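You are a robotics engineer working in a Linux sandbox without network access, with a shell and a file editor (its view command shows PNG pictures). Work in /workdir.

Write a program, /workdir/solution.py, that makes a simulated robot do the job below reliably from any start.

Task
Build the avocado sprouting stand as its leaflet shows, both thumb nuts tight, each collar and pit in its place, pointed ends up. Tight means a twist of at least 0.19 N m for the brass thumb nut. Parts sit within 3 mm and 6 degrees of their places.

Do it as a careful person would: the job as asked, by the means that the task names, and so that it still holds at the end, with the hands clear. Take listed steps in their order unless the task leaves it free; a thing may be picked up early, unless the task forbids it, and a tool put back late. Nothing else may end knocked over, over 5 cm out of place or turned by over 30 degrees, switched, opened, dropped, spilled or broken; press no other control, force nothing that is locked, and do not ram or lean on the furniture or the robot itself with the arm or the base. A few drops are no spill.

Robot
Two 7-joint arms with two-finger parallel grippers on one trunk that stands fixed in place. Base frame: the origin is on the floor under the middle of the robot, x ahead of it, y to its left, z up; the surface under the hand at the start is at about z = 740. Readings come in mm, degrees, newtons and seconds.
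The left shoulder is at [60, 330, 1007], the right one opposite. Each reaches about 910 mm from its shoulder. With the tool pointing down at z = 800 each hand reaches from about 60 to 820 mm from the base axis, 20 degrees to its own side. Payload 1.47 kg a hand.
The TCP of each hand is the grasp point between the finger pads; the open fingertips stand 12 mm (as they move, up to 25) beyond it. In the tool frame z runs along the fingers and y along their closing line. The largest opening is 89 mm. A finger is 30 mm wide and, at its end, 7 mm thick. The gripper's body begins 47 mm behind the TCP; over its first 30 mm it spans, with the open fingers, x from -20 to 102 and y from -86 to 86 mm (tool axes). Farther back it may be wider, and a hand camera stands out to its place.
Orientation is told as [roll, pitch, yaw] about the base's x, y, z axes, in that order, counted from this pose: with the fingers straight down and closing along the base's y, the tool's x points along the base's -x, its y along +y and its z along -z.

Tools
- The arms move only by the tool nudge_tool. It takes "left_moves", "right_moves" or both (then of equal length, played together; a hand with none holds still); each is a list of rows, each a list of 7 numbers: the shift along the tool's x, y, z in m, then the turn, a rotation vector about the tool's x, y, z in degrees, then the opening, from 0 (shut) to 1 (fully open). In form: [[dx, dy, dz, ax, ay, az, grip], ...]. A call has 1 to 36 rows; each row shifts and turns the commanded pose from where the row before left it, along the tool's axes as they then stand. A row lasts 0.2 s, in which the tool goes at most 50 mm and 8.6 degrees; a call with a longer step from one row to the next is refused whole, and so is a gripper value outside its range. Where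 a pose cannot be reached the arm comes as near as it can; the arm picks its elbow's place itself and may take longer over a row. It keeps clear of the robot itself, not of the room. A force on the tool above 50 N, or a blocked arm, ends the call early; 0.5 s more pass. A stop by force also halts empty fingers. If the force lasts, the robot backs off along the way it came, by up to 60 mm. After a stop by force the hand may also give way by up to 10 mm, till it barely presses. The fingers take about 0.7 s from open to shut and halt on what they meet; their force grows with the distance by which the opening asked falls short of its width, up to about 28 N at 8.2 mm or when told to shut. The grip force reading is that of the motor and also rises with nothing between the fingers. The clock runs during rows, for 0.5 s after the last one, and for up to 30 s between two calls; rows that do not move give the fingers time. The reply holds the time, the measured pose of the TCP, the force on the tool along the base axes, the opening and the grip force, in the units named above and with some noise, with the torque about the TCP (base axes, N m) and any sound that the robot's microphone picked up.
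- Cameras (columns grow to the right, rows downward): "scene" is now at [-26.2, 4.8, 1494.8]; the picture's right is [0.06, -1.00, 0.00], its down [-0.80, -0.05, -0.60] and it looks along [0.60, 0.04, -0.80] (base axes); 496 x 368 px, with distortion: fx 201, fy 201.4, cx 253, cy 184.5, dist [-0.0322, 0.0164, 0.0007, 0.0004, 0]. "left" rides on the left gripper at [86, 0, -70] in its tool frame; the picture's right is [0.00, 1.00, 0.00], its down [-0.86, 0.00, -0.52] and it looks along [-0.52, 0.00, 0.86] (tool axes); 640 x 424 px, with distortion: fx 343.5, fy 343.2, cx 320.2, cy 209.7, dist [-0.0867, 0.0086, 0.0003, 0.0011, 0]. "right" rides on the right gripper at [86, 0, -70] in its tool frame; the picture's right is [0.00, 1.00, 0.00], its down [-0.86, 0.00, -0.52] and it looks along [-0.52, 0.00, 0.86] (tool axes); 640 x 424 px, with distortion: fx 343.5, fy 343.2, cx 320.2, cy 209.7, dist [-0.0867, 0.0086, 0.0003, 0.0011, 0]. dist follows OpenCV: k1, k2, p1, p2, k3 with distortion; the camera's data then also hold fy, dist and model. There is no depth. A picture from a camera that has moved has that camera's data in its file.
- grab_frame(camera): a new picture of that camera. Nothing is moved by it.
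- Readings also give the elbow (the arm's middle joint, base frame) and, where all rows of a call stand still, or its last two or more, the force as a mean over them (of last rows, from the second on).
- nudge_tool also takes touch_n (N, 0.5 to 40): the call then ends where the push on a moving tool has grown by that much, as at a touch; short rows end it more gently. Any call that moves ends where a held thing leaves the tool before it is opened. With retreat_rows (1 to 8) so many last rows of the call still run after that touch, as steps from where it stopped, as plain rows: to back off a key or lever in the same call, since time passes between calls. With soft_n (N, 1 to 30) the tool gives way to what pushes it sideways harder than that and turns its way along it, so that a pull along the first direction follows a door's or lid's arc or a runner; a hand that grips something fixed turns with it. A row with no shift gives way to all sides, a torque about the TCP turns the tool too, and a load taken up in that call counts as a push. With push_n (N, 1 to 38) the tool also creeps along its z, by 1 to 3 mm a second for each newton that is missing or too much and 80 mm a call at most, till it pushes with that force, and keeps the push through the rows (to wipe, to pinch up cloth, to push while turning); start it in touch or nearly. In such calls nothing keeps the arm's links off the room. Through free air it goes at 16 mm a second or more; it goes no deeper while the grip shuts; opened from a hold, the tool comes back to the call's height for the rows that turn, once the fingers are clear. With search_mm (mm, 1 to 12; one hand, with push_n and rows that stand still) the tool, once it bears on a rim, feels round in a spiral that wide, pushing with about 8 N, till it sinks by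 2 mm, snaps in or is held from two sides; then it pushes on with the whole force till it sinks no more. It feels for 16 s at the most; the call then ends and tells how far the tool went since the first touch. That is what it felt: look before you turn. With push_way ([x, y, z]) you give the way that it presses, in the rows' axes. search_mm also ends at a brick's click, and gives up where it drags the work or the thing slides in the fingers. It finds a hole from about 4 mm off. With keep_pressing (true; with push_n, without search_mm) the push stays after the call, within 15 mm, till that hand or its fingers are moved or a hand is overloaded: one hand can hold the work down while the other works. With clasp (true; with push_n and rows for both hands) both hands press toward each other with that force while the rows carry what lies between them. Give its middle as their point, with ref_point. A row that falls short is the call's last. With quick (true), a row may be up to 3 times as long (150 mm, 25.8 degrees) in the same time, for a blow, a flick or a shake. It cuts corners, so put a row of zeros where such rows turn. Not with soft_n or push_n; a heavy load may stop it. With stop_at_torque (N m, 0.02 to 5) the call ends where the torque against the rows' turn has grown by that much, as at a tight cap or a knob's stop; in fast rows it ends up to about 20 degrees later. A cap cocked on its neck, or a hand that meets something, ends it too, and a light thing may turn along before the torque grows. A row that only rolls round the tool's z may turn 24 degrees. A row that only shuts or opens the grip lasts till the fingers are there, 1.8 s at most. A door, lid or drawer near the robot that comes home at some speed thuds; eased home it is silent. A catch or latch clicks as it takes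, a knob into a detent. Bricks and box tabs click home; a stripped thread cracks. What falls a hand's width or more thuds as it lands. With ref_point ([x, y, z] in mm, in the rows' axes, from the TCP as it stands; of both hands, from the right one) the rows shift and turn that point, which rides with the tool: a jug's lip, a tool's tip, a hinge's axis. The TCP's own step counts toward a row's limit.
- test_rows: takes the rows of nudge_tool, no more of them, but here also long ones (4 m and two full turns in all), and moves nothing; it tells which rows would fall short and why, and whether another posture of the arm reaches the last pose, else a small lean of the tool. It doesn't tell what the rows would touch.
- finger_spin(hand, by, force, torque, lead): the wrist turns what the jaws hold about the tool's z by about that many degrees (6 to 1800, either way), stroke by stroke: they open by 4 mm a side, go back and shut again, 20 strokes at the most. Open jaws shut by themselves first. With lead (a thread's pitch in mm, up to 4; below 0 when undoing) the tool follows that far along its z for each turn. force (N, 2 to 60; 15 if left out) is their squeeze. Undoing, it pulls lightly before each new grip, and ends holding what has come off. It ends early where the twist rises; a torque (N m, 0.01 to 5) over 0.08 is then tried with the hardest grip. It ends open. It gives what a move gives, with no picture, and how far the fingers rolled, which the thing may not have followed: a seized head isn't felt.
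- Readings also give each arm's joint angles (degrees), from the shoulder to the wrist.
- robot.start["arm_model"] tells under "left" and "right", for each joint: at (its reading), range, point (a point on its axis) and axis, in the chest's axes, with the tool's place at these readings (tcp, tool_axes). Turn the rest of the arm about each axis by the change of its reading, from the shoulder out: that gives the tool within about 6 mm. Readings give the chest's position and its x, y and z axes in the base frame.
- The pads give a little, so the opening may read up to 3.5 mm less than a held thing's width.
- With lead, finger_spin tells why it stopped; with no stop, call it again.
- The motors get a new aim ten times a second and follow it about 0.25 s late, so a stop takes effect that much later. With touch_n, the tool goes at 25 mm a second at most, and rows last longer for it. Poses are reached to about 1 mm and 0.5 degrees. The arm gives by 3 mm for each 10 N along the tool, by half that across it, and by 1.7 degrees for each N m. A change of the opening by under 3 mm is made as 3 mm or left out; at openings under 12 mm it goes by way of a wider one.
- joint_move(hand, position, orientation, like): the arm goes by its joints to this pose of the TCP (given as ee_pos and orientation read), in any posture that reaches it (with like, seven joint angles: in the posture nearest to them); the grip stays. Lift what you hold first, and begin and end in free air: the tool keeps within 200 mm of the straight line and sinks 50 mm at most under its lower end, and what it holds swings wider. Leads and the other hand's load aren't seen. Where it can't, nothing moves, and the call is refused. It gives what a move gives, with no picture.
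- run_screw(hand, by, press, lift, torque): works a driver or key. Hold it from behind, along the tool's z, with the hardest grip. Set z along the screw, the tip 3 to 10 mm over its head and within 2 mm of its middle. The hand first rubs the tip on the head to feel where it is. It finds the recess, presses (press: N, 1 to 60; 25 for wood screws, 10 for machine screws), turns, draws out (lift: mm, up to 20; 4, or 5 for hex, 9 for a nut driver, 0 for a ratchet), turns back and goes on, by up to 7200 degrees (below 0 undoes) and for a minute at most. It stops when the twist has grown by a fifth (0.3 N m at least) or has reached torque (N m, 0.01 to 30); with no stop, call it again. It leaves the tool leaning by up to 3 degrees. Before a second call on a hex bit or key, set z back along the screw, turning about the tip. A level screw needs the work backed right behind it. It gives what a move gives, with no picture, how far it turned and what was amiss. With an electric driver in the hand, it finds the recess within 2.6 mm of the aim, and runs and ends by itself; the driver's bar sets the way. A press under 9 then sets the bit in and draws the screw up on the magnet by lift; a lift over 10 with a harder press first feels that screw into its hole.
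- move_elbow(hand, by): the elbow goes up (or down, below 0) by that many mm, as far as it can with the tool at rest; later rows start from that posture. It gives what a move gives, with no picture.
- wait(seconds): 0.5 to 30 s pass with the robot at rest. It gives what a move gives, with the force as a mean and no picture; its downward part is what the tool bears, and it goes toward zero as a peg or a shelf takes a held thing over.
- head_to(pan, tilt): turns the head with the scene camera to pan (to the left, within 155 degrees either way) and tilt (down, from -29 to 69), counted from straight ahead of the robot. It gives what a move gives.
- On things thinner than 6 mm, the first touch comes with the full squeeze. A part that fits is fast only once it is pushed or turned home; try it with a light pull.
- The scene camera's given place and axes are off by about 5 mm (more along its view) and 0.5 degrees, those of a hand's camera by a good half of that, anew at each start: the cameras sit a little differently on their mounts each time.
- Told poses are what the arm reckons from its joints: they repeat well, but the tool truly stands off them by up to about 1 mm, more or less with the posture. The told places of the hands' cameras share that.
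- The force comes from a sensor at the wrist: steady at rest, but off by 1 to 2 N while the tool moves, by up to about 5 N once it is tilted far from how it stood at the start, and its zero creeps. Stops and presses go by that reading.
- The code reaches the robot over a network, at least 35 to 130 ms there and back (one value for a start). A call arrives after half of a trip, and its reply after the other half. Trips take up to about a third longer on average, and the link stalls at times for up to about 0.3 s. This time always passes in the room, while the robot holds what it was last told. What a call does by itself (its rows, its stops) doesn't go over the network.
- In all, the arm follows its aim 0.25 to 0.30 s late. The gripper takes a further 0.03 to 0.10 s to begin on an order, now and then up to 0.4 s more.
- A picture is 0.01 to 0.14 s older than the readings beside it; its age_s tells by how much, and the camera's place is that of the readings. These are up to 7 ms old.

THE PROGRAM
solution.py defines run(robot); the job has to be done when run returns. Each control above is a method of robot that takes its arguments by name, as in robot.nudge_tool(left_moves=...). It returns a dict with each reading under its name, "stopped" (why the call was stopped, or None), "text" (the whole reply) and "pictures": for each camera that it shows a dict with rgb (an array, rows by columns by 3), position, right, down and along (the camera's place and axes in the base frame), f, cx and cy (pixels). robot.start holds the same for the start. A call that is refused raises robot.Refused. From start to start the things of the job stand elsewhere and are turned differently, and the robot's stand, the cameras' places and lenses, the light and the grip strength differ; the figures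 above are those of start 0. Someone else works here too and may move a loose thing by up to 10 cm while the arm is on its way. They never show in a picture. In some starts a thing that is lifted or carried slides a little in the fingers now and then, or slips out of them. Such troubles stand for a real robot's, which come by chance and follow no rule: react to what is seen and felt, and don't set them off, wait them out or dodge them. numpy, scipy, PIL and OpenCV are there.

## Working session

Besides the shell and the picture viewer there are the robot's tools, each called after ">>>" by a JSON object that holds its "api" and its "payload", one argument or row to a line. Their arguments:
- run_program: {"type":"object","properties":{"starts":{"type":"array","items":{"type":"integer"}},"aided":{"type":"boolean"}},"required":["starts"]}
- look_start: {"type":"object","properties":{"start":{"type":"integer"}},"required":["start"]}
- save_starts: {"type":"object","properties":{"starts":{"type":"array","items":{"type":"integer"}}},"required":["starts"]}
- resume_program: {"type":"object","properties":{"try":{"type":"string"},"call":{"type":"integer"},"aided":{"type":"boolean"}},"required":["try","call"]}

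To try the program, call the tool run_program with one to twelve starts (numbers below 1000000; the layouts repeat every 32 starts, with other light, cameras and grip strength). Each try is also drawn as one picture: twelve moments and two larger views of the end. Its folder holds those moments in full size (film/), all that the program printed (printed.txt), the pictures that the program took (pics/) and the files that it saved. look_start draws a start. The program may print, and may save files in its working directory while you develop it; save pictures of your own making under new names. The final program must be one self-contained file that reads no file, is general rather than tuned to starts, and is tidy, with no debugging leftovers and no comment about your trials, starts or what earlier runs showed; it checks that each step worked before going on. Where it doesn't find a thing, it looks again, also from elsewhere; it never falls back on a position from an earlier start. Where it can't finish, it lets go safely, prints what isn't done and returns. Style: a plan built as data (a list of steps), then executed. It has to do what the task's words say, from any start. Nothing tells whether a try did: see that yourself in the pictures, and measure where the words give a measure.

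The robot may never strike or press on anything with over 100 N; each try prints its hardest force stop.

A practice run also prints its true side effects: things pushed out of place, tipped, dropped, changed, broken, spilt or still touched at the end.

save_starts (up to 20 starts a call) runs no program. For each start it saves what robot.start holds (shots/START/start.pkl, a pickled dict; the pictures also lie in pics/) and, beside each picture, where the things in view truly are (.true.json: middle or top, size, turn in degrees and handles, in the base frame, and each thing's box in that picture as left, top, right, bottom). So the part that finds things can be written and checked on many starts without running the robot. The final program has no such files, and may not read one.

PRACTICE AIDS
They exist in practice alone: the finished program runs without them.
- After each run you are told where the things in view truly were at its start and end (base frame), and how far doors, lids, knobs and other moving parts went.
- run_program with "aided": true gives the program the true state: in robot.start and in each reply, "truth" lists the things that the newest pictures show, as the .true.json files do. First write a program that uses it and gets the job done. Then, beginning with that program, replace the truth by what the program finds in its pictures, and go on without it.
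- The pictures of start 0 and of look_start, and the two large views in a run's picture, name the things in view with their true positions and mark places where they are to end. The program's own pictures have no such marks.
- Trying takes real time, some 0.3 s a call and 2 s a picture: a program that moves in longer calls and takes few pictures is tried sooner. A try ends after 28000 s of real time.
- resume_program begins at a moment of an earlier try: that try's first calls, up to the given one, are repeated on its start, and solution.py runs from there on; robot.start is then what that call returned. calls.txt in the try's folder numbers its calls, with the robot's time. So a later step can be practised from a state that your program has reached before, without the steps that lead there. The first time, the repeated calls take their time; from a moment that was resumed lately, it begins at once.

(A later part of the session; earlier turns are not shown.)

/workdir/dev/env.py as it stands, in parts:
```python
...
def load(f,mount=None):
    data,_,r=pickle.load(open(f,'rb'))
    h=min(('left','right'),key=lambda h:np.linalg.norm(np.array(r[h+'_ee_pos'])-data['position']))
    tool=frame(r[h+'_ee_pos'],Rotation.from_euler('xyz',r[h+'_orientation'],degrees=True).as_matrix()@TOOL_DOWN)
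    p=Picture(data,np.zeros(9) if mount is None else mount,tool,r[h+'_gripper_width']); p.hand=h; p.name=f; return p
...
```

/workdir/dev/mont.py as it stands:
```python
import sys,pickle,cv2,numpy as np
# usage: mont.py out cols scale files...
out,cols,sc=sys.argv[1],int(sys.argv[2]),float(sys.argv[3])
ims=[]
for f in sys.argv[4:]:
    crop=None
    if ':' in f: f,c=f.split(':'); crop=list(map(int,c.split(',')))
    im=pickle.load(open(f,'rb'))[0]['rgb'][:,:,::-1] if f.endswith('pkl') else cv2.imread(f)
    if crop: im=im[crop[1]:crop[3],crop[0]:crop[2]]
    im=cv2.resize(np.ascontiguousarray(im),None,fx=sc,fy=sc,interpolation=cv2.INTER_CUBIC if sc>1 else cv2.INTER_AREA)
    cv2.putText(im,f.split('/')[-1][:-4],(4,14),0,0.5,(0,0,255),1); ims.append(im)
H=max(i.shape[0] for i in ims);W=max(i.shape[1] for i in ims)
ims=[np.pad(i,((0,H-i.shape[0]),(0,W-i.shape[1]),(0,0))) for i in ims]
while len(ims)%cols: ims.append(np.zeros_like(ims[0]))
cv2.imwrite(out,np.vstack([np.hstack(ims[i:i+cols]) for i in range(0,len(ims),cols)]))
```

View /workdir/pics/m.png

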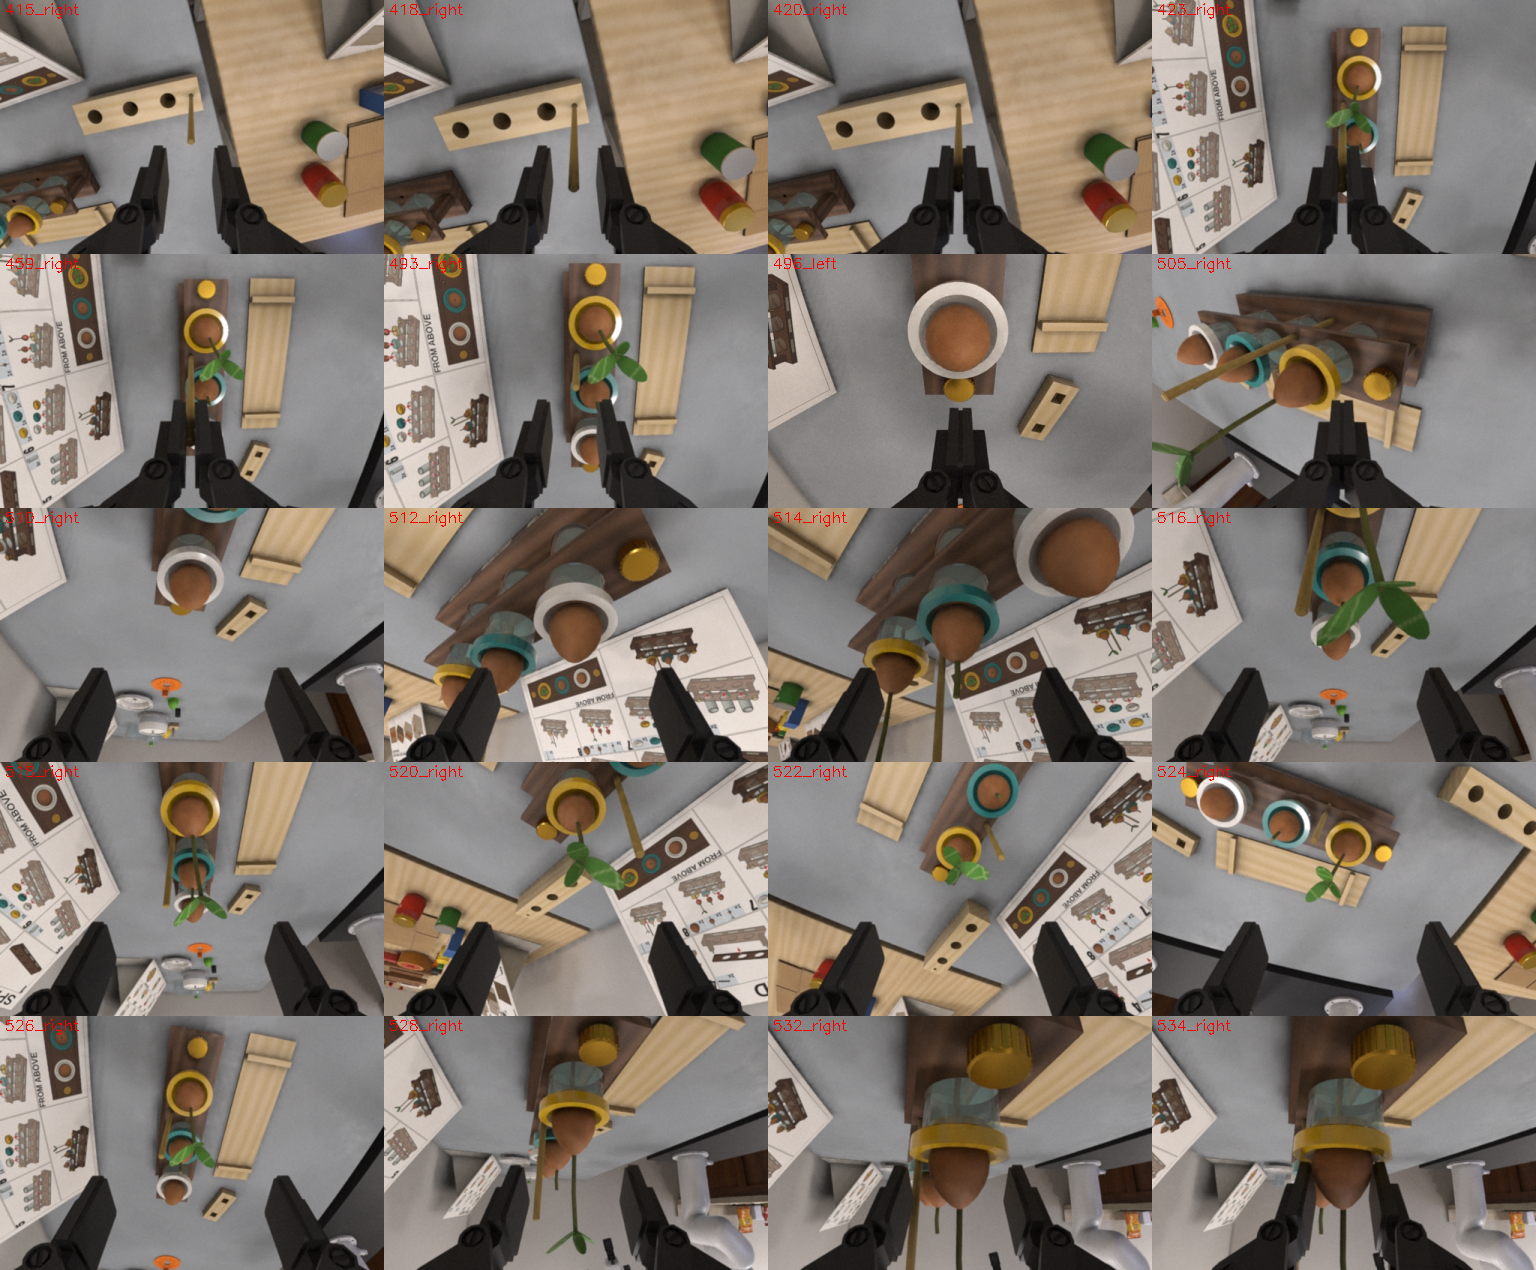

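```bash
cd /workdir && python dev/mont.py pics/m.png 4 0.6 $(ls runs/035_start305/pics/*.png | tail -6) $(ls runs/035_start304/pics/*.png | tail -6)
```

```text
(no output)
```

View /workdir/pics/m.png

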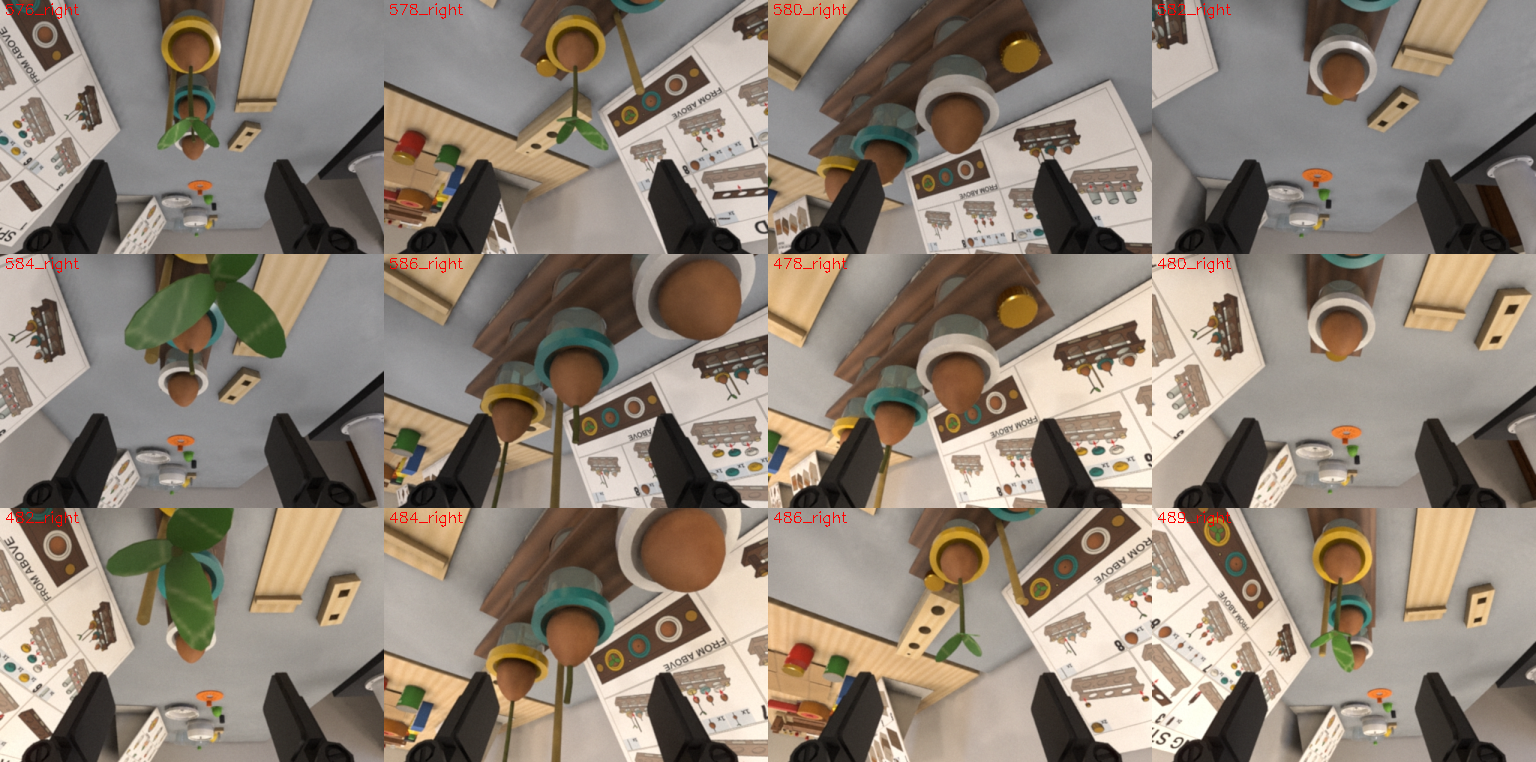

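>>> {"api": "run_program", "payload": {
  "starts": [308,309,310,311,312,313,314,315]
}}

```text
start 308: the program ran to its end; ended at 1065 s after 411 calls; force stops 0; side effects: none; picture: runs/036_start308/film.png
truly, at the start (base frame, mm): sprouting stand base middle [643.0, -39.0, 751.0], turned -85.0 degrees; stand post middle [544.0, 199.0, 791.0], turned -85.0 degrees; stand post middle [548.0, 143.0, 791.0], turned -85.0 degrees; vase rail middle [457.0, -244.0, 758.0], turned -80.0 degrees; glass vase middle [618.0, 211.0, 790.0], turned -89.0 degrees; white pit collar middle [569.0, -373.0, 749.0], turned -64.0 degrees; bare avocado pit middle [708.0, -334.0, 809.0], turned -66.0 degrees; glass vase middle [526.0, 281.0, 790.0], turned 20.0 degrees; teal pit collar middle [445.0, -324.0, 749.0], turned 99.0 degrees; sprouted avocado pit middle [733.0, -389.0, 807.0], turned -66.0 degrees; glass vase middle [746.0, -97.0, 790.0], turned -77.0 degrees; yellow pit collar middle [598.0, -260.0, 749.0], turned 90.0 degrees; leafy avocado pit middle [666.0, -426.0, 753.0], turned -2.0 degrees; bamboo stake middle [747.0, -421.0, 852.0], turned -66.0 degrees; brass thumb nut middle [414.0, 153.0, 748.0], turned 14.0 degrees; brass thumb nut middle [733.0, -24.0, 748.0], turned -55.0 degrees
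truly, at the end (base frame, mm): sprouting stand base middle [644.0, -39.0, 751.0], turned -85.0 degrees; stand post middle [654.0, -169.0, 793.0], turned -88.0 degrees; stand post middle [633.0, 90.0, 793.0], turned 2.0 degrees; vase rail middle [644.0, -39.0, 824.0], turned -85.0 degrees; glass vase middle [644.0, -39.0, 806.0], turned -114.0 degrees; white pit collar middle [637.0, 39.0, 857.0], turned -14.0 degrees; bare avocado pit middle [637.0, 39.0, 874.0], turned 13.0 degrees; glass vase middle [638.0, 39.0, 806.0], turned -36.0 degrees; teal pit collar middle [644.0, -39.0, 857.0], turned 149.0 degrees; sprouted avocado pit middle [644.0, -39.0, 871.0], turned -17.0 degrees; glass vase middle [649.0, -116.0, 806.0], turned -43.0 degrees; yellow pit collar middle [650.0, -116.0, 857.0], turned 137.0 degrees; leafy avocado pit middle [651.0, -115.0, 893.0], turned 69.0 degrees; bamboo stake middle [667.0, -76.0, 846.0], turned 35.0 degrees; brass thumb nut middle [633.0, 90.0, 837.0], turned 6.0 degrees; brass thumb nut middle [654.0, -169.0, 837.0], turned -20.0 degrees
Trouble with the stake: the part is not where it was seen.
The stand is built.

start 309: the program ran to its end; ended at 1244 s after 470 calls; force stops 0; side effects: none; picture: runs/036_start309/film.png
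truly, at the start (base frame, mm): sprouting stand base middle [634.0, 30.0, 751.0], turned -90.0 degrees; stand post middle [535.0, 291.0, 791.0], turned -90.0 degrees; stand post middle [534.0, 235.0, 791.0], turned -90.0 degrees; vase rail middle [461.0, -235.0, 754.0], turned 77.0 degrees; glass vase middle [685.0, 233.0, 790.0], turned 176.0 degrees; white pit collar middle [635.0, -383.0, 749.0], turned 76.0 degrees; bare avocado pit middle [725.0, -283.0, 809.0], turned -90.0 degrees; glass vase middle [421.0, 245.0, 790.0], turned -145.0 degrees; teal pit collar middle [615.0, -197.0, 749.0], turned -108.0 degrees; sprouted avocado pit middle [725.0, -343.0, 807.0], turned -90.0 degrees; glass vase middle [730.0, -2.0, 790.0], turned 26.0 degrees; yellow pit collar middle [732.0, -133.0, 749.0], turned -149.0 degrees; leafy avocado pit middle [665.0, -311.0, 758.0], turned -18.0 degrees; bamboo stake middle [725.0, -379.0, 852.0], turned -90.0 degrees; brass thumb nut middle [720.0, 310.0, 748.0], turned -107.0 degrees; brass thumb nut middle [664.0, 310.0, 748.0], turned 20.0 degrees
truly, at the end (base frame, mm): sprouting stand base middle [635.0, 30.0, 751.0], turned -91.0 degrees; stand post middle [633.0, -100.0, 793.0], turned -94.0 degrees; stand post middle [638.0, 160.0, 793.0], turned -4.0 degrees; vase rail middle [636.0, 30.0, 824.0], turned -91.0 degrees; glass vase middle [636.0, 30.0, 806.0], turned 146.0 degrees; white pit collar middle [638.0, 108.0, 857.0], turned 150.0 degrees; bare avocado pit middle [638.0, 107.0, 874.0], turned -91.0 degrees; glass vase middle [637.0, 107.0, 806.0], turned 169.0 degrees; teal pit collar middle [637.0, 30.0, 857.0], turned -94.0 degrees; sprouted avocado pit middle [637.0, 30.0, 871.0], turned -15.0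 degrees; glass vase middle [634.0, -47.0, 806.0], turned 55.0 degrees; yellow pit collar middle [635.0, -48.0, 857.0], turned -45.0 degrees; leafy avocado pit middle [634.0, -47.0, 893.0], turned 105.0 degrees; bamboo stake middle [656.0, -10.0, 846.0], turned -31.0 degrees; brass thumb nut middle [638.0, 160.0, 837.0], turned -137.0 degrees; brass thumb nut middle [633.0, -100.0, 837.0], turned -43.0 degrees
Trouble with the thumb nut at the NEW end: the part slipped out of the fingers.
The stand is built.

start 310: the program ran to its end; ended at 1173 s after 456 calls; force stops 0; side effects: none; picture: runs/036_start310/film.png
truly, at the start (base frame, mm): sprouting stand base middle [642.0, 65.0, 751.0], turned -95.0 degrees; stand post middle [651.0, 358.0, 791.0], turned -100.0 degrees; stand post middle [641.0, 303.0, 791.0], turned -100.0 degrees; vase rail middle [540.0, -208.0, 760.0], turned 4.0 degrees; glass vase middle [378.0, 197.0, 790.0], turned 135.0 degrees; white pit collar middle [591.0, -220.0, 749.0], turned -90.0 degrees; bare avocado pit middle [741.0, -185.0, 809.0], turned -90.0 degrees; glass vase middle [729.0, 362.0, 790.0], turned 123.0 degrees; teal pit collar middle [569.0, -131.0, 749.0], turned -96.0 degrees; sprouted avocado pit middle [741.0, -245.0, 807.0], turned -90.0 degrees; glass vase middle [740.0, 119.0, 790.0], turned -83.0 degrees; yellow pit collar middle [565.0, -298.0, 749.0], turned -167.0 degrees; leafy avocado pit middle [835.0, -231.0, 755.0], turned -25.0 degrees; bamboo stake middle [741.0, -280.0, 852.0], turned -90.0 degrees; brass thumb nut middle [537.0, 427.0, 748.0], turned -174.0 degrees; brass thumb nut middle [548.0, 329.0, 748.0], turned 58.0 degrees
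truly, at the end (base frame, mm): sprouting stand base middle [642.0, 66.0, 751.0], turned -95.0 degrees; stand post middle [653.0, 195.0, 793.0], turned 173.0 degrees; vase rail middle [643.0, 66.0, 824.0], turned -95.0 degrees; glass vase middle [648.0, 144.0, 806.0], turned 101.0 degrees; white pit collar middle [649.0, 144.0, 857.0], turned -79.0 degrees; bare avocado pit middle [649.0, 144.0, 874.0], turned -95.0 degrees; glass vase middle [642.0, 67.0, 806.0], turned 73.0 degrees; teal pit collar middle [643.0, 66.0, 857.0], turned -70.0 degrees; sprouted avocado pit middle [643.0, 66.0, 871.0], turned 8.0 degrees; glass vase middle [636.0, -11.0, 806.0], turned -133.0 degrees; yellow pit collar middle [636.0, -11.0, 857.0], turned -127.0 degrees; leafy avocado pit middle [633.0, -10.0, 893.0], turned 161.0 degrees; bamboo stake middle [660.0, 26.0, 846.0], turned -34.0 degrees; brass thumb nut middle [653.0, 195.0, 837.0], turned 142.0 degrees; brass thumb nut middle [631.0, -63.0, 837.0], turned 19.0 degrees; salsa jar middle [495.0, -500.0, 778.0], turned -90.0 degrees
Trouble with the thumb nut at the NEW end: the part is not where it was seen.
Trouble with the stake: the part has shifted.
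The stand is built.

start 311: the program ran to its end; ended at 1159 s after 460 calls; force stops 0; side effects: none; picture: runs/036_start311/film.png
truly, at the start (base frame, mm): sprouting stand base middle [636.0, 91.0, 751.0], turned -91.0 degrees; stand post middle [416.0, 262.0, 791.0], turned -94.0 degrees; stand post middle [412.0, 206.0, 791.0], turned -94.0 degrees; vase rail middle [511.0, -198.0, 757.0], turned 155.0 degrees; glass vase middle [737.0, 134.0, 790.0], turned -134.0 degrees; white pit collar middle [586.0, -191.0, 749.0], turned -80.0 degrees; bare avocado pit middle [728.0, -198.0, 809.0], turned -97.0 degrees; glass vase middle [563.0, 482.0, 790.0], turned 79.0 degrees; teal pit collar middle [734.0, 48.0, 749.0], turned 107.0 degrees; sprouted avocado pit middle [720.0, -257.0, 807.0], turned -97.0 degrees; glass vase middle [748.0, 337.0, 790.0], turned 42.0 degrees; yellow pit collar middle [521.0, -117.0, 749.0], turned -80.0 degrees; leafy avocado pit middle [561.0, -92.0, 757.0], turned 79.0 degrees; bamboo stake middle [716.0, -293.0, 852.0], turned -97.0 degrees; brass thumb nut middle [408.0, 367.0, 748.0], turned -93.0 degrees; brass thumb nut middle [565.0, 274.0, 748.0], turned 26.0 degrees
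truly, at the end (base frame, mm): sprouting stand base middle [635.0, 93.0, 751.0], turned -91.0 degrees; stand post middle [634.0, -37.0, 793.0], turned -93.0 degrees; stand post middle [637.0, 223.0, 793.0], turned -3.0 degrees; vase rail middle [636.0, 94.0, 824.0], turned -90.0 degrees; glass vase middle [634.0, 16.0, 806.0], turned -179.0 degrees; white pit collar middle [637.0, 172.0, 857.0], turned -50.0 degrees; bare avocado pit middle [637.0, 172.0, 874.0], turned -82.0 degrees; glass vase middle [636.0, 172.0, 806.0], turned 4.0 degrees; teal pit collar middle [636.0, 94.0, 857.0], turned 77.0 degrees; sprouted avocado pit middle [636.0, 93.0, 871.0], turned 7.0 degrees; glass vase middle [636.0, 93.0, 806.0], turned -4.0 degrees; yellow pit collar middle [635.0, 16.0, 857.0], turned -80.0 degrees; leafy avocado pit middle [634.0, 14.0, 893.0], turned -99.0 degrees; bamboo stake middle [656.0, 54.0, 846.0], turned -154.0 degrees; brass thumb nut middle [637.0, 223.0, 837.0], turned -127.0 degrees; brass thumb nut middle [634.0, -37.0, 837.0], turned -110.0 degrees
Trouble with the sprouted pit: the part does not sit right.
The stand is built.

start 312: the program ran to its end; ended at 962 s after 366 calls; force stops 0; side effects: none; picture: runs/036_start312/film.png
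truly, at the start (base frame, mm): sprouting stand base middle [646.0, 40.0, 751.0], turned -90.0 degrees; stand post middle [568.0, 358.0, 791.0], turned -103.0 degrees; stand post middle [555.0, 303.0, 791.0], turned -103.0 degrees; vase rail middle [542.0, -7.0, 762.0], turned 84.0 degrees; glass vase middle [807.0, 319.0, 790.0], turned 62.0 degrees; white pit collar middle [512.0, -300.0, 749.0], turned -35.0 degrees; bare avocado pit middle [718.0, -234.0, 809.0], turned -91.0 degrees; glass vase middle [704.0, 360.0, 790.0], turned 17.0 degrees; teal pit collar middle [742.0, -29.0, 749.0], turned -15.0 degrees; sprouted avocado pit middle [717.0, -294.0, 807.0], turned -91.0 degrees; glass vase middle [735.0, 145.0, 790.0], turned 136.0 degrees; yellow pit collar middle [612.0, -207.0, 749.0], turned -92.0 degrees; leafy avocado pit middle [428.0, -45.0, 755.0], turned -168.0 degrees; bamboo stake middle [717.0, -330.0, 852.0], turned -91.0 degrees; brass thumb nut middle [663.0, 279.0, 748.0], turned -94.0 degrees; brass thumb nut middle [383.0, 183.0, 748.0], turned 106.0 degrees
truly, at the end (base frame, mm): sprouting stand base middle [645.0, 41.0, 751.0], turned -90.0 degrees; stand post middle [646.0, 170.0, 793.0], turned 178.0 degrees; stand post middle [644.0, -89.0, 793.0], turned -93.0 degrees; vase rail middle [645.0, 40.0, 824.0], turned -90.0 degrees; glass vase middle [645.0, -37.0, 806.0], turned 1.0 degrees; white pit collar middle [646.0, 118.0, 857.0], turned 10.0 degrees; bare avocado pit middle [646.0, 118.0, 874.0], turned -92.0 degrees; glass vase middle [646.0, 118.0, 806.0], turned -45.0 degrees; teal pit collar middle [647.0, 41.0, 857.0], turned -1.0 degrees; sprouted avocado pit middle [647.0, 41.0, 871.0], turned 13.0 degrees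; glass vase middle [646.0, 41.0, 806.0], turned 105.0 degrees; yellow pit collar middle [645.0, -38.0, 857.0], turned -62.0 degrees; leafy avocado pit middle [646.0, -36.0, 893.0], turned 73.0 degrees; bamboo stake middle [666.0, 1.0, 846.0], turned -136.0 degrees; brass thumb nut middle [644.0, -89.0, 837.0], turned 176.0 degrees; brass thumb nut middle [646.0, 170.0, 837.0], turned 105.0 degrees
truly, parts that move: brown carton left bottom flap turns from 90 (shut) to 0 (open) degrees: 0 at the start, 0 to 0 on the way, 0 at the end
The stand is built.

start 313: the program ran to its end; ended at 2859 s after 1970 calls; force stops 0; side effects: none; picture: runs/036_start313/film.png
truly, at the start (base frame, mm): sprouting stand base middle [646.0, -10.0, 751.0], turned -90.0 degrees; stand post middle [521.0, 259.0, 791.0], turned -76.0 degrees; stand post middle [534.0, 205.0, 791.0], turned -76.0 degrees; vase rail middle [442.0, -132.0, 762.0], turned -140.0 degrees; glass vase middle [624.0, 228.0, 790.0], turned 6.0 degrees; white pit collar middle [644.0, -298.0, 749.0], turned 98.0 degrees; bare avocado pit middle [741.0, -285.0, 809.0], turned -90.0 degrees; glass vase middle [536.0, 343.0, 790.0], turned -109.0 degrees; teal pit collar middle [407.0, -117.0, 749.0], turned 68.0 degrees; sprouted avocado pit middle [741.0, -345.0, 807.0], turned -90.0 degrees; glass vase middle [402.0, 202.0, 790.0], turned -141.0 degrees; yellow pit collar middle [439.0, -235.0, 749.0], turned -66.0 degrees; leafy avocado pit middle [656.0, -213.0, 755.0], turned 135.0 degrees; bamboo stake middle [741.0, -380.0, 852.0], turned -90.0 degrees; brass thumb nut middle [433.0, 299.0, 748.0], turned 33.0 degrees; brass thumb nut middle [405.0, 25.0, 748.0],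 turned -164.0 degrees
truly, at the end (base frame, mm): sprouting stand base middle [646.0, -10.0, 751.0], turned -90.0 degrees; stand post middle [646.0, 120.0, 793.0], turned -2.0 degrees; stand post middle [647.0, -140.0, 793.0], turned -93.0 degrees; vase rail middle [646.0, -10.0, 824.0], turned 90.0 degrees; glass vase middle [647.0, -88.0, 806.0], turned -44.0 degrees; white pit collar middle [647.0, 67.0, 857.0], turned 175.0 degrees; bare avocado pit middle [647.0, 67.0, 874.0], turned -105.0 degrees; glass vase middle [646.0, -10.0, 806.0], turned -154.0 degrees; teal pit collar middle [646.0, -10.0, 857.0], turned 83.0 degrees; sprouted avocado pit middle [646.0, -10.0, 871.0], turned 85.0 degrees; glass vase middle [646.0, 68.0, 806.0], turned 175.0 degrees; yellow pit collar middle [647.0, -87.0, 857.0], turned -35.0 degrees; leafy avocado pit middle [647.0, -86.0, 893.0], turned 67.0 degrees; bamboo stake middle [402.0, 80.0, 743.0], turned 2.0 degrees; brass thumb nut middle [647.0, -140.0, 837.0], turned -13.0 degrees; brass thumb nut middle [646.0, 120.0, 837.0], turned -151.0 degrees
Trouble with the rail: the part slipped out of the fingers.
Trouble with the sprouted pit: the part does not sit right.
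Trouble with the leafy pit: the part does not sit right.
Trouble with the stake: the part does not go into its place.
Trouble with the stake: the part has shifted.
Trouble with the stake: the part does not go into its place.
Trouble with the stake: the part does not go into its place.
Trouble with the stake: the part does not go into its place.
Trouble with the stake: the part does not go into its place.
Trouble with the stake: the part does not go into its place.
Trouble with the stake: the part has shifted.
Trouble with the stake: the part has shifted.
Trouble with the stake: the fingers did not close on the part.
Trouble with the stake: the part does not go into its place.
Trouble with the stake: the part does not go into its place.
Stopped because the part does not go into its place. Not done: the stake, putting back what was slid aside, pressing on the thumb nut at the NEW end, pressing on the thumb nut at the IN LEAF end, the last check.

start 314: the program ran to its end; ended at 1119 s after 424 calls; force stops 0; side effects: none; picture: runs/036_start314/film.png
truly, at the start (base frame, mm): sprouting stand base middle [658.0, -44.0, 751.0], turned -99.0 degrees; stand post middle [518.0, 217.0, 791.0], turned -90.0 degrees; stand post middle [518.0, 161.0, 791.0], turned -90.0 degrees; vase rail middle [530.0, -63.0, 762.0], turned -91.0 degrees; glass vase middle [686.0, 266.0, 790.0], turned -110.0 degrees; white pit collar middle [841.0, -333.0, 749.0], turned 71.0 degrees; bare avocado pit middle [746.0, -320.0, 809.0], turned -87.0 degrees; glass vase middle [445.0, 133.0, 790.0], turned 179.0 degrees; teal pit collar middle [660.0, -286.0, 749.0], turned -66.0 degrees; sprouted avocado pit middle [749.0, -380.0, 807.0], turned -87.0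 degrees; glass vase middle [397.0, -13.0, 790.0], turned -166.0 degrees; yellow pit collar middle [488.0, -282.0, 749.0], turned -103.0 degrees; leafy avocado pit middle [395.0, -235.0, 758.0], turned 29.0 degrees; bamboo stake middle [751.0, -416.0, 852.0], turned -87.0 degrees; brass thumb nut middle [366.0, 278.0, 748.0], turned -117.0 degrees; brass thumb nut middle [681.0, 149.0, 748.0], turned 139.0 degrees
truly, at the end (base frame, mm): sprouting stand base middle [658.0, -45.0, 751.0], turned -99.0 degrees; stand post middle [678.0, 84.0, 793.0], turned -11.0 degrees; stand post middle [639.0, -174.0, 793.0], turned -101.0 degrees; vase rail middle [659.0, -45.0, 824.0], turned -99.0 degrees; glass vase middle [646.0, -122.0, 806.0], turned -178.0 degrees; white pit collar middle [670.0, 32.0, 857.0], turned 137.0 degrees; bare avocado pit middle [670.0, 32.0, 874.0], turned -96.0 degrees; glass vase middle [670.0, 33.0, 806.0], turned 156.0 degrees; teal pit collar middle [658.0, -45.0, 857.0], turned -44.0 degrees; sprouted avocado pit middle [658.0, -45.0, 871.0], turned -7.0 degrees; glass vase middle [658.0, -45.0, 806.0], turned 170.0 degrees; yellow pit collar middle [646.0, -123.0, 857.0], turned -65.0 degrees; leafy avocado pit middle [645.0, -122.0, 893.0], turned 150.0 degrees; bamboo stake middle [673.0, -87.0, 846.0], turned 79.0 degrees; brass thumb nut middle [678.0, 84.0, 837.0], turned -142.0 degrees; brass thumb nut middle [639.0, -174.0, 837.0], turned 65.0 degrees
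Trouble with the stake: the part slipped out of the fingers.
The stand is built.

start 315: the program ran to its end; ended at 1131 s after 433 calls; force stops 0; side effects: none; picture: runs/036_start315/film.png
truly, at the start (base frame, mm): sprouting stand base middle [646.0, 90.0, 751.0], turned -90.0 degrees; stand post middle [625.0, 399.0, 791.0], turned -93.0 degrees; stand post middle [623.0, 343.0, 791.0], turned -93.0 degrees; vase rail middle [401.0, 29.0, 749.0], turned -117.0 degrees; glass vase middle [753.0, 346.0, 790.0], turned 104.0 degrees; white pit collar middle [742.0, -15.0, 749.0], turned 17.0 degrees; bare avocado pit middle [741.0, -185.0, 809.0], turned -90.0 degrees; glass vase middle [743.0, 72.0, 790.0], turned -25.0 degrees; teal pit collar middle [549.0, -162.0, 749.0], turned -167.0 degrees; sprouted avocado pit middle [741.0, -245.0, 807.0], turned -90.0 degrees; glass vase middle [729.0, 185.0, 790.0], turned 6.0 degrees; yellow pit collar middle [458.0, -215.0, 749.0], turned 165.0 degrees; leafy avocado pit middle [621.0, -228.0, 757.0], turned -161.0 degrees; bamboo stake middle [741.0, -280.0, 852.0], turned -90.0 degrees; brass thumb nut middle [531.0, 292.0, 748.0], turned -92.0 degrees; brass thumb nut middle [609.0, 271.0, 748.0], turned 108.0 degrees
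truly, at the end (base frame, mm): sprouting stand base middle [645.0, 90.0, 751.0], turned -90.0 degrees; stand post middle [646.0, 219.0, 793.0], turned 177.0 degrees; stand post middle [645.0, -40.0, 793.0], turned -93.0 degrees; vase rail middle [646.0, 90.0, 824.0], turned -90.0 degrees; glass vase middle [646.0, 89.0, 806.0], turned 57.0 degrees; white pit collar middle [646.0, 167.0, 857.0], turned 48.0 degrees; bare avocado pit middle [646.0, 167.0, 874.0], turned -92.0 degrees; glass vase middle [645.0, 12.0, 806.0], turned -71.0 degrees; teal pit collar middle [646.0, 89.0, 857.0], turned 178.0 degrees; sprouted avocado pit middle [646.0, 89.0, 871.0], turned 0.0 degrees; glass vase middle [646.0, 168.0, 806.0], turned -39.0 degrees; yellow pit collar middle [646.0, 12.0, 857.0], turned -166.0 degrees; leafy avocado pit middle [646.0, 14.0, 893.0], turned 84.0 degrees; bamboo stake middle [666.0, 51.0, 846.0], turned -120.0 degrees; brass thumb nut middle [646.0, 219.0, 837.0], turned -126.0 degrees; brass thumb nut middle [645.0, -40.0, 837.0], turned -42.0 degrees
truly, parts that move: brown carton left bottom flap turns from 90 (shut) to 0 (open) degrees: 0 at the start, 0 to 0 on the way, 0 at the end; brown carton left wall turns from 90 (shut) to 0 (open) degrees: 2 at the start, 2 to 2 on the way, 2 at the end
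Trouble with the leafy pit: the part slipped out of the fingers.
The stand is built.
```

```bash
cd /workdir; ls runs/036_start313/pics/*.png | xargs -n1 basename | head -70 | tr '\n' ' '; python dev/mont.py pics/m.png 4 0.6 $(ls runs/036_start313/pics/*.png | sort -V | sed -n 30,53p)
```

```text
000_left.png 000_right.png 000_scene.png 009_left.png 011_left.png 014_left.png 016_left.png 020_right.png 022_right.png 025_right.png 027_right.png 030_right.png 032_right.png 035_right.png 037_right.png 044_left.png 049_left.png 052_left.png 054_left.png 057_left.png 060_left.png 062_left.png 066_left.png 072_left.png 076_right.png 080_right.png 082_right.png 085_right.png 091_right.png 094_right.png 097_right.png 099_right.png 1002_left.png 1005_left.png 1008_left.png 1011_left.png 1014_left.png 1017_left.png 1020_left.png 1023_left.png 1026_left.png 1029_left.png 1032_left.png 1035_left.png 1038_left.png 103_right.png 1041_left.png 1044_left.png 1047_left.png 1050_left.png 1053_left.png 1056_left.png 1059_left.png 1062_left.png 1065_left.png 1068_left.png 1071_left.png 1075_left.png 1081_left.png 1083_left.png 1085_left.png 1089_left.png 1092_left.png 1094_left.png 1097_left.png 1100_left.png 1103_left.png 1106_left.png 1109_left.png 1112_left.png xargs: basename: terminated by signal 13
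```

View /workdir/pics/m.png

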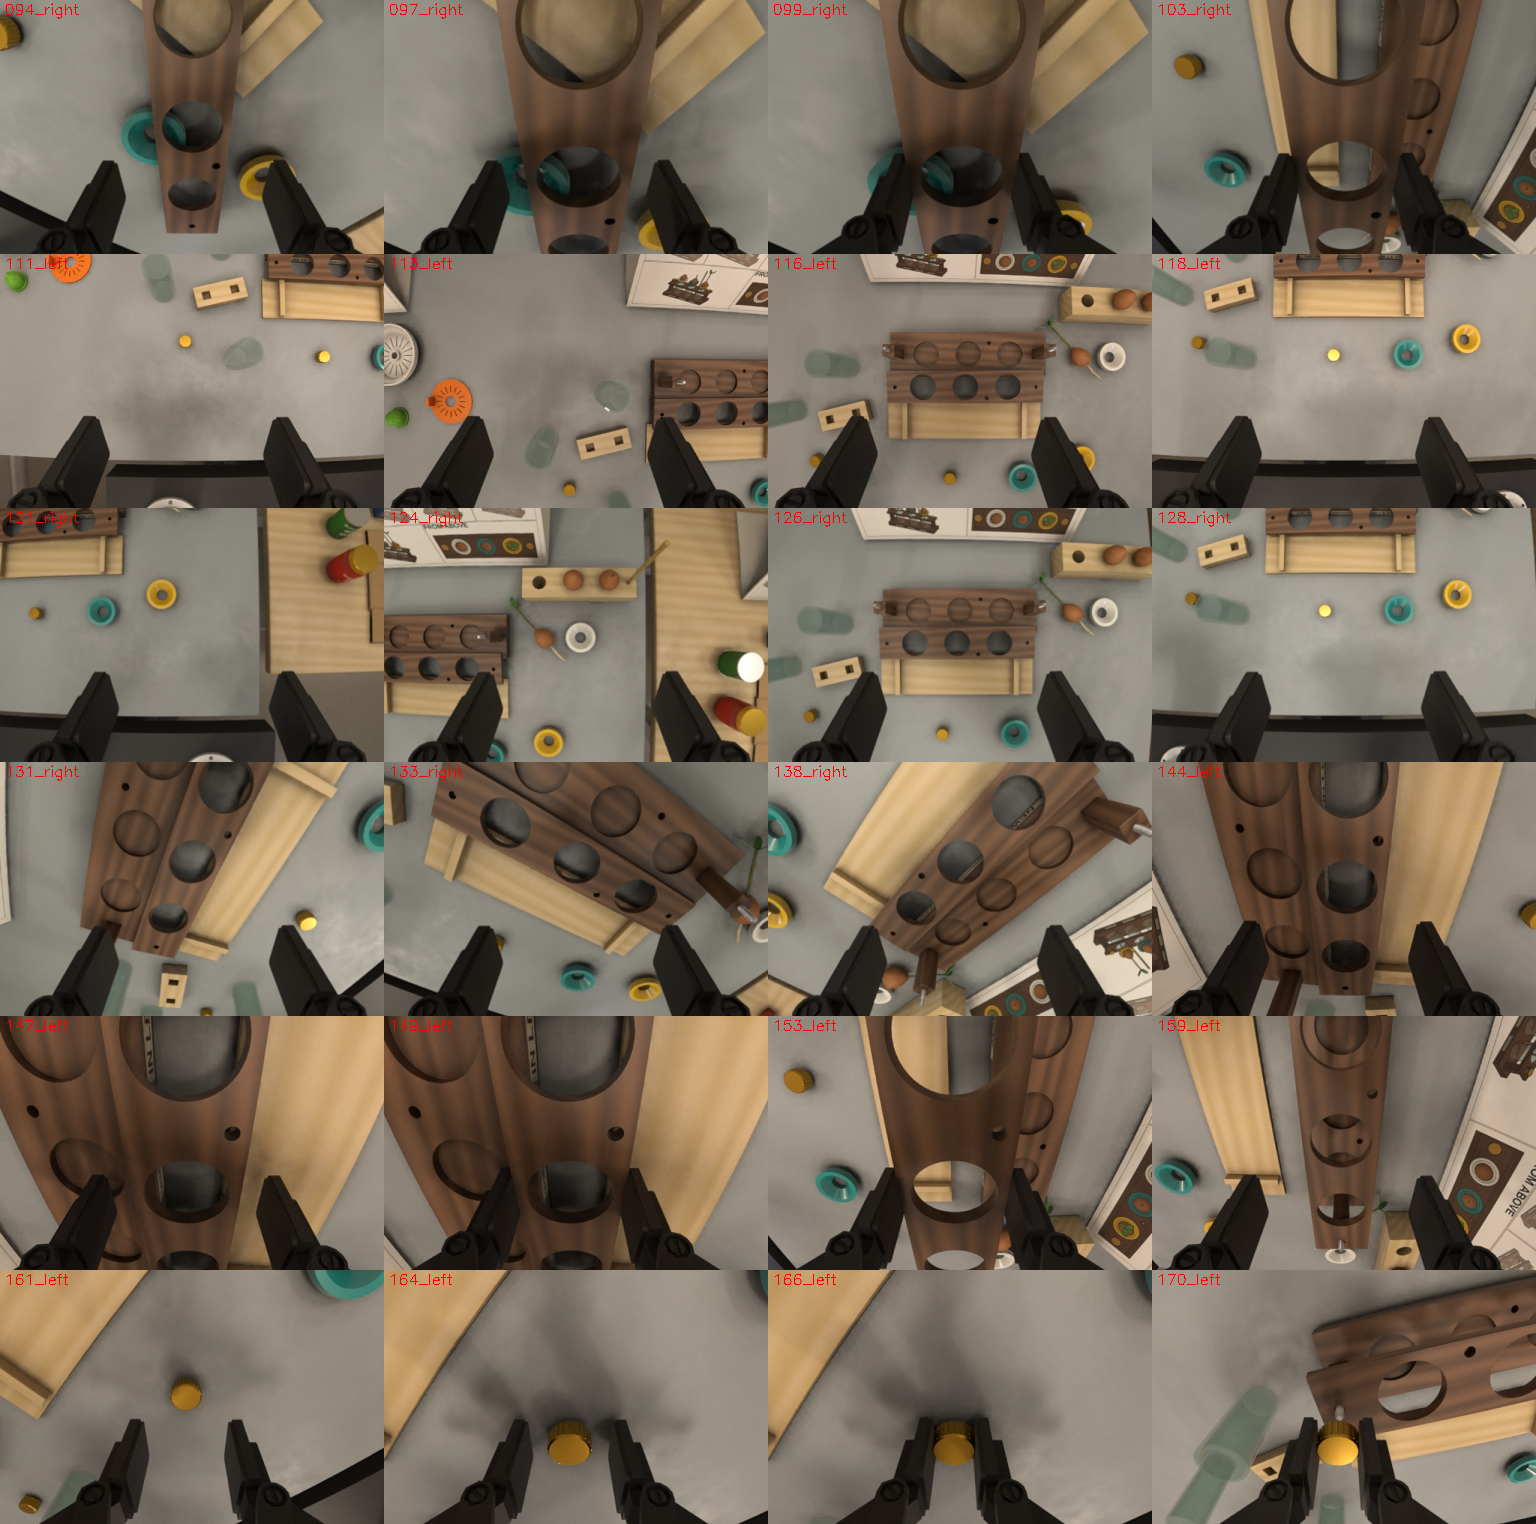

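```bash
cd /workdir; cat dev/truth.py | head -30; cat dev/t_map.py; python - <<'P'
import json,glob
seen={}
for f in sorted(glob.glob('/workdir/shots/10/pics/*.true.json')):
    d=json.load(open(f)); d=d['things'] if isinstance(d,dict) else d
    for t in d: seen[(t['name'],tuple(t['centre']))]=t
for k,t in seen.items():
    if t['centre'][1]<0 and t['centre'][1]>-520: print(t['name'],t['centre'],t['size'],t['yaw'],t['tilt'])
P
grep -E "STOCK|MOVE|TROUBLE" runs/032_start266/log.txt | cut -c1-700 | tail -12; cat runs/032_start266/printed.txt
```

```text
import json,numpy as np
def layout(s):
    th={}
    for c in ['scene','left','right']:
        for t in json.load(open(f'/workdir/shots/{s%32}/pics/000_{c}.true.json'))['things']:
            th[(t['name'],tuple(t['centre']))]=t
    return list(th.values())
def named(L,key): return [t for t in L if key in t['name']]
import sys; A=sys.argv[1:]; sys.argv=['x']; __name__='m'
exec(open('/workdir/dev/t_plan.py').read())
def draw_scene(S,label,c=None,half=170,size=340):
    im=np.full((size,size,3),225,np.uint8); k=size/2/half
    c=moved(S.loose(PITS['leafy'])[0].pose,(0,0,40))[:2] if c is None else c
    f=lambda P:np.c_[size/2-(P[:,1]-c[1])*k,size/2-(P[:,0]-c[0])*k]
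    for t in sorted(S.things,key=lambda t:t.kind is PITS['leafy']):
        for so in t.kind.solids:
            h=cv2.convexHull((f(moved(t.pose,so.cloud()))*8).astype(np.int32)); cv2.polylines(im,[h],True,(0,0,200) if t.kind is PITS['leafy'] else (90,60,0),1,cv2.LINE_AA,3)
        u=f(t.pose[None,:3,3])[0]; cv2.putText(im,NAME[id(t.kind)][:4],(int(u[0]-12),int(u[1])),0,.35,(0,100,0),1)
    cv2.putText(im,label+' @%d,%d'%tuple(c),(4,14),0,.5,(0,0,0),1); return cv2.copyMakeBorder(im,1,1,1,1,0)
tile([draw_scene(real_scene(int(a)) or truth_scene(int(a),0),a,half=230) for a in A],4)
vase rail [431.0, -124.0, 762.0] [290.0, 60.0, 9.0] -179.0 5
white pit collar [530.0, -267.0, 749.0] [56.0, 56.0, 18.0] 147.0 0
bare avocado pit [732.0, -213.0, 809.0] [35.0, 35.0, 43.0] -88.0 0
teal pit collar [867.0, -312.0, 749.0] [56.0, 56.0, 18.0] 82.0 0
sprouted avocado pit [734.0, -273.0, 807.0] [35.0, 35.0, 91.0] -88.0 0
yellow pit collar [405.0, -114.0, 749.0] [56.0, 56.0, 18.0] 41.0 0
leafy avocado pit [938.0, -174.0, 761.0] [40.0, 35.0, 158.0] -53.0 87
bamboo stake [736.0, -309.0, 852.0] [6.0, 6.0, 200.0] -88.0 0
TROUBLE no hand can get at the part
  NO MOVE
TROUBLE no hand can get at the part
  NO MOVE
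TROUBLE no hand can get at the part
  NO MOVE
TROUBLE no hand can get at the part
  NO MOVE
TROUBLE no hand can get at the part
  NO MOVE
TROUBLE no hand can get at the part
TROUBLE no hand can get at the part
Stopped because no hand can get at the part. Not done: the teal collar, the yellow collar, the bare pit, the sprouted pit, the leafy pit, the stake, the last check.
```

```bash
cd /workdir && python dev/t_map.py 10 && cp pics/m.png pics/m10.png; ls runs/032_start266/pics/*.png | sort -V | sed -n 4,11p | xargs python dev/mont.py pics/m.png 4 0.6; grep -m1 STOCK runs/032_start266/log.txt | cut -c1-900; grep -E "^STEP|MOVE [A-Za-z]|EXAMINED teal" runs/032_start266/log.txt | cut -c1-170 | sed -n 14,30p; sed -n 1,40p dev/t_plan.py
```

```text
STOCK [('LEAFLET', 806, 38, 740), ('BASE', 646, 41, 740), ('RAIL', 431, -124, 757), ('POST', 455, 294, 744), ('POST', 450, 239, 744), ('HOLDER', 452, 266, 740), ('RACK', 734, -223, 741), ('bare', 733, -213, 788), ('sprouted', 735, -273, 788), ('STAKE', 736, -308, 752), ('leafy', 912, -203, 757), ('white', 531, -267, 741), ('teal', 869, -313, 740), ('yellow', 405, -114, 740), ('NUT', 349, 380, 740), ('NUT', 704, 366, 740), ('REST', 535, 45, 741), ('VASE', 440, 72, 740), ('VASE', 627, 275, 740), ('VASE', 738, 82, 740)] [array([-0.1, -1.7,  0.4,  0.1, -0. , -0. , -0.3,  0.1, -0.4]), array([-0.5,  2.3,  0. ,  0.1, -0. ,  0.1,  0.3, -0.1,  1.5])]
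  MOVE NUT [360.5   0.2 740. ] right final=True to [647.2 -88.7 829.1] cost 5 [-105.    0.    0.] c0 [-165.   -0.    0.] c5
STEP 5 the vase at NEW t726.3 cpu 39
  MOVE VASE [439.8  72.4 740.1] left final=True to [646.3 118.4 756. ] cost 2 [150.  -0.   0.] c0 [120.  -0.   0.] c2
STEP 6 the vase at SPROUTED t758.9 cpu 41
  MOVE VASE [626.7 275.3 740.3] left final=True to [646.2  40.8 756. ] cost 2 [180.  -0.  -0.] c0 [135.  -0.   0.] c2
STEP 7 the vase at IN LEAF t785.1 cpu 42
  MOVE VASE [738.1  81.6 740.2] left final=True to [646.6 -37.2 756.1] cost 5 [165.  10.   0.] c2 [120.  10.   0.] c3
STEP 8 the white collar t823.2 cpu 43
  MOVE white [ 530.6 -266.7  740.6] right final=True to [646.3 119.3 847.9] cost 5 [-165.   10.   -0.] c1 [-150.   10.   -0.] c4
STEP 9 the teal collar t848.7 cpu 45
  MOVE teal [ 868.9 -312.7  739.9] right final=True to [646.1  40.9 848. ] cost 28 [-135.   40.   -0.] c17 [-135.   40.   -0.] c11
EXAMINED teal True [ 918.9 -329.1  739.3] [0. 0. 1.] 
EXAMINED teal True [ 919.  -329.8  740.1] [0. 0. 1.] 
EXAMINED teal True [ 919.1 -329.9  740. ] [0. 0. 1.] 
EXAMINED teal True [ 919.2 -329.8  739.8] [0. 0. 1.] 
EXAMINED teal True [ 919.  -329.7  739.9] [0. 0. 1.] 
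EXAMINED teal True [ 918.6 -330.   740.3] [0. 0. 1.] 
# t_plan.py layouts.. : plan whole job on truth scenes (both leafy directions)
exec(open('/workdir/dev/env.py').read())
NAME={id(v):k for k,v in KIND.items()}
class L0:
    reply={f'{h}_{k}':v for h,sg in(('left',1),('right',-1)) for k,v in (('ee_pos',[412,330*sg,1046]),('orientation',[0,31,180]),('gripper_width',88.8))}
def truth_scene(s,sign=0):
    L=layout(s); S=Scene(); S.table=np.array([[235,-590],[1000,-590],[1000,650],[235,650]],np.float32)
    for t in L:
        n=t['name']; x,y,z=t['centre']; F=flat(x,y,TABLE,t['yaw'])
        if n=='sprouting stand base': S.base=S.add(BASE,F)
        elif n=='stand post': S.add(POST,shifted(F,5*UP))
        elif n=='vase rail': S.add(RAIL,shifted(F,(z-744.5+1)*UP))
        elif n=='glass vase': S.add(VASE,F)
        elif 'collar' in n: S.add(COLLARS[n.split()[0]],F)
        elif 'nut' in n: S.add(NUT,F)
        elif n=='rail rest': S.add(REST,F)
        elif n.startswith('bare'):
            R=S.add(RACK,F@frame((10,0,0))).pose
            for k,nm in((PITS['bare'],'bare'),(PITS['sprouted'],'sprouted'),(STAKE,'stake')): S.add(k,R@frame(RACK_SEATS[nm]))
        elif n.startswith('leafy'):
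            d=compass(t['yaw']-90+180*sign); S.add(PITS['leafy'],frame(np.array([x,y,max(z,757.5)])-41*d,swing(UP,d)))
    P=[p.pose for p in S.loose(POST)]
    if len(P)==2: S.add(HOLDER,flat(*(P[0]+P[1])[:2,3]/2,TABLE,heading(P[1][:3,3]-P[0][:3,3])))
    for y in (0,60,120,180,-60,-120):
        T=flat(798,S.base.pose[1,3]+y,TABLE,-90)
        if S.clearance(moved(T,LEAFLET.cloud)+[0,0,10])>2: S.add(LEAFLET,T); break
    return S
def desc(m): return f"{NAME[id(m.part.kind)][:4]}{'' if m.final else '>T'}:{m.hand.name[0]}{tool_angles(m.pick.tool[:3,:3])[1]:.0f}/{tool_angles(m.place.tool[:3,:3])[1]:.0f}c{m.cost:.0f}"
def do(PL,m):
    if m.part.kind in (RACK,BASE,HOLDER):
        d=(m.goal-m.part.pose)[:2,3].round(); PL.scene.slid[m.part.kind][:2]+=d; PL.scene.carry(m.part,m.goal); return str(d)
    h=m.hand; h.aim=shifted(m.pick.tool,PL.rise(m.part,m.part.pose)*UP); h.part=m.part; h.hold=inverse(m.grip.tool); h.asked=m.part.kind.width; L0.reply[h.name+'_gripper_width']=h.asked
    try: PL.route(h,shifted(m.place.tool,PL.rise(m.part,m.goal)*UP)); r=''
    except Trouble: r='NOROUTE'
    h.part=None; m.part.pose=m.goal; return r
def plan(S,first=0,last=99,room=True,verbose=False):
    PL=Planner(S,[Hand(L0,'left',1),Hand(L0,'right',-1)]); out=[]; places=list(PARTS.values()); t0=time.time(); slow=0
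    for _ in range(4*room):
        m=PL.room_making(places)
        if not m: break
```

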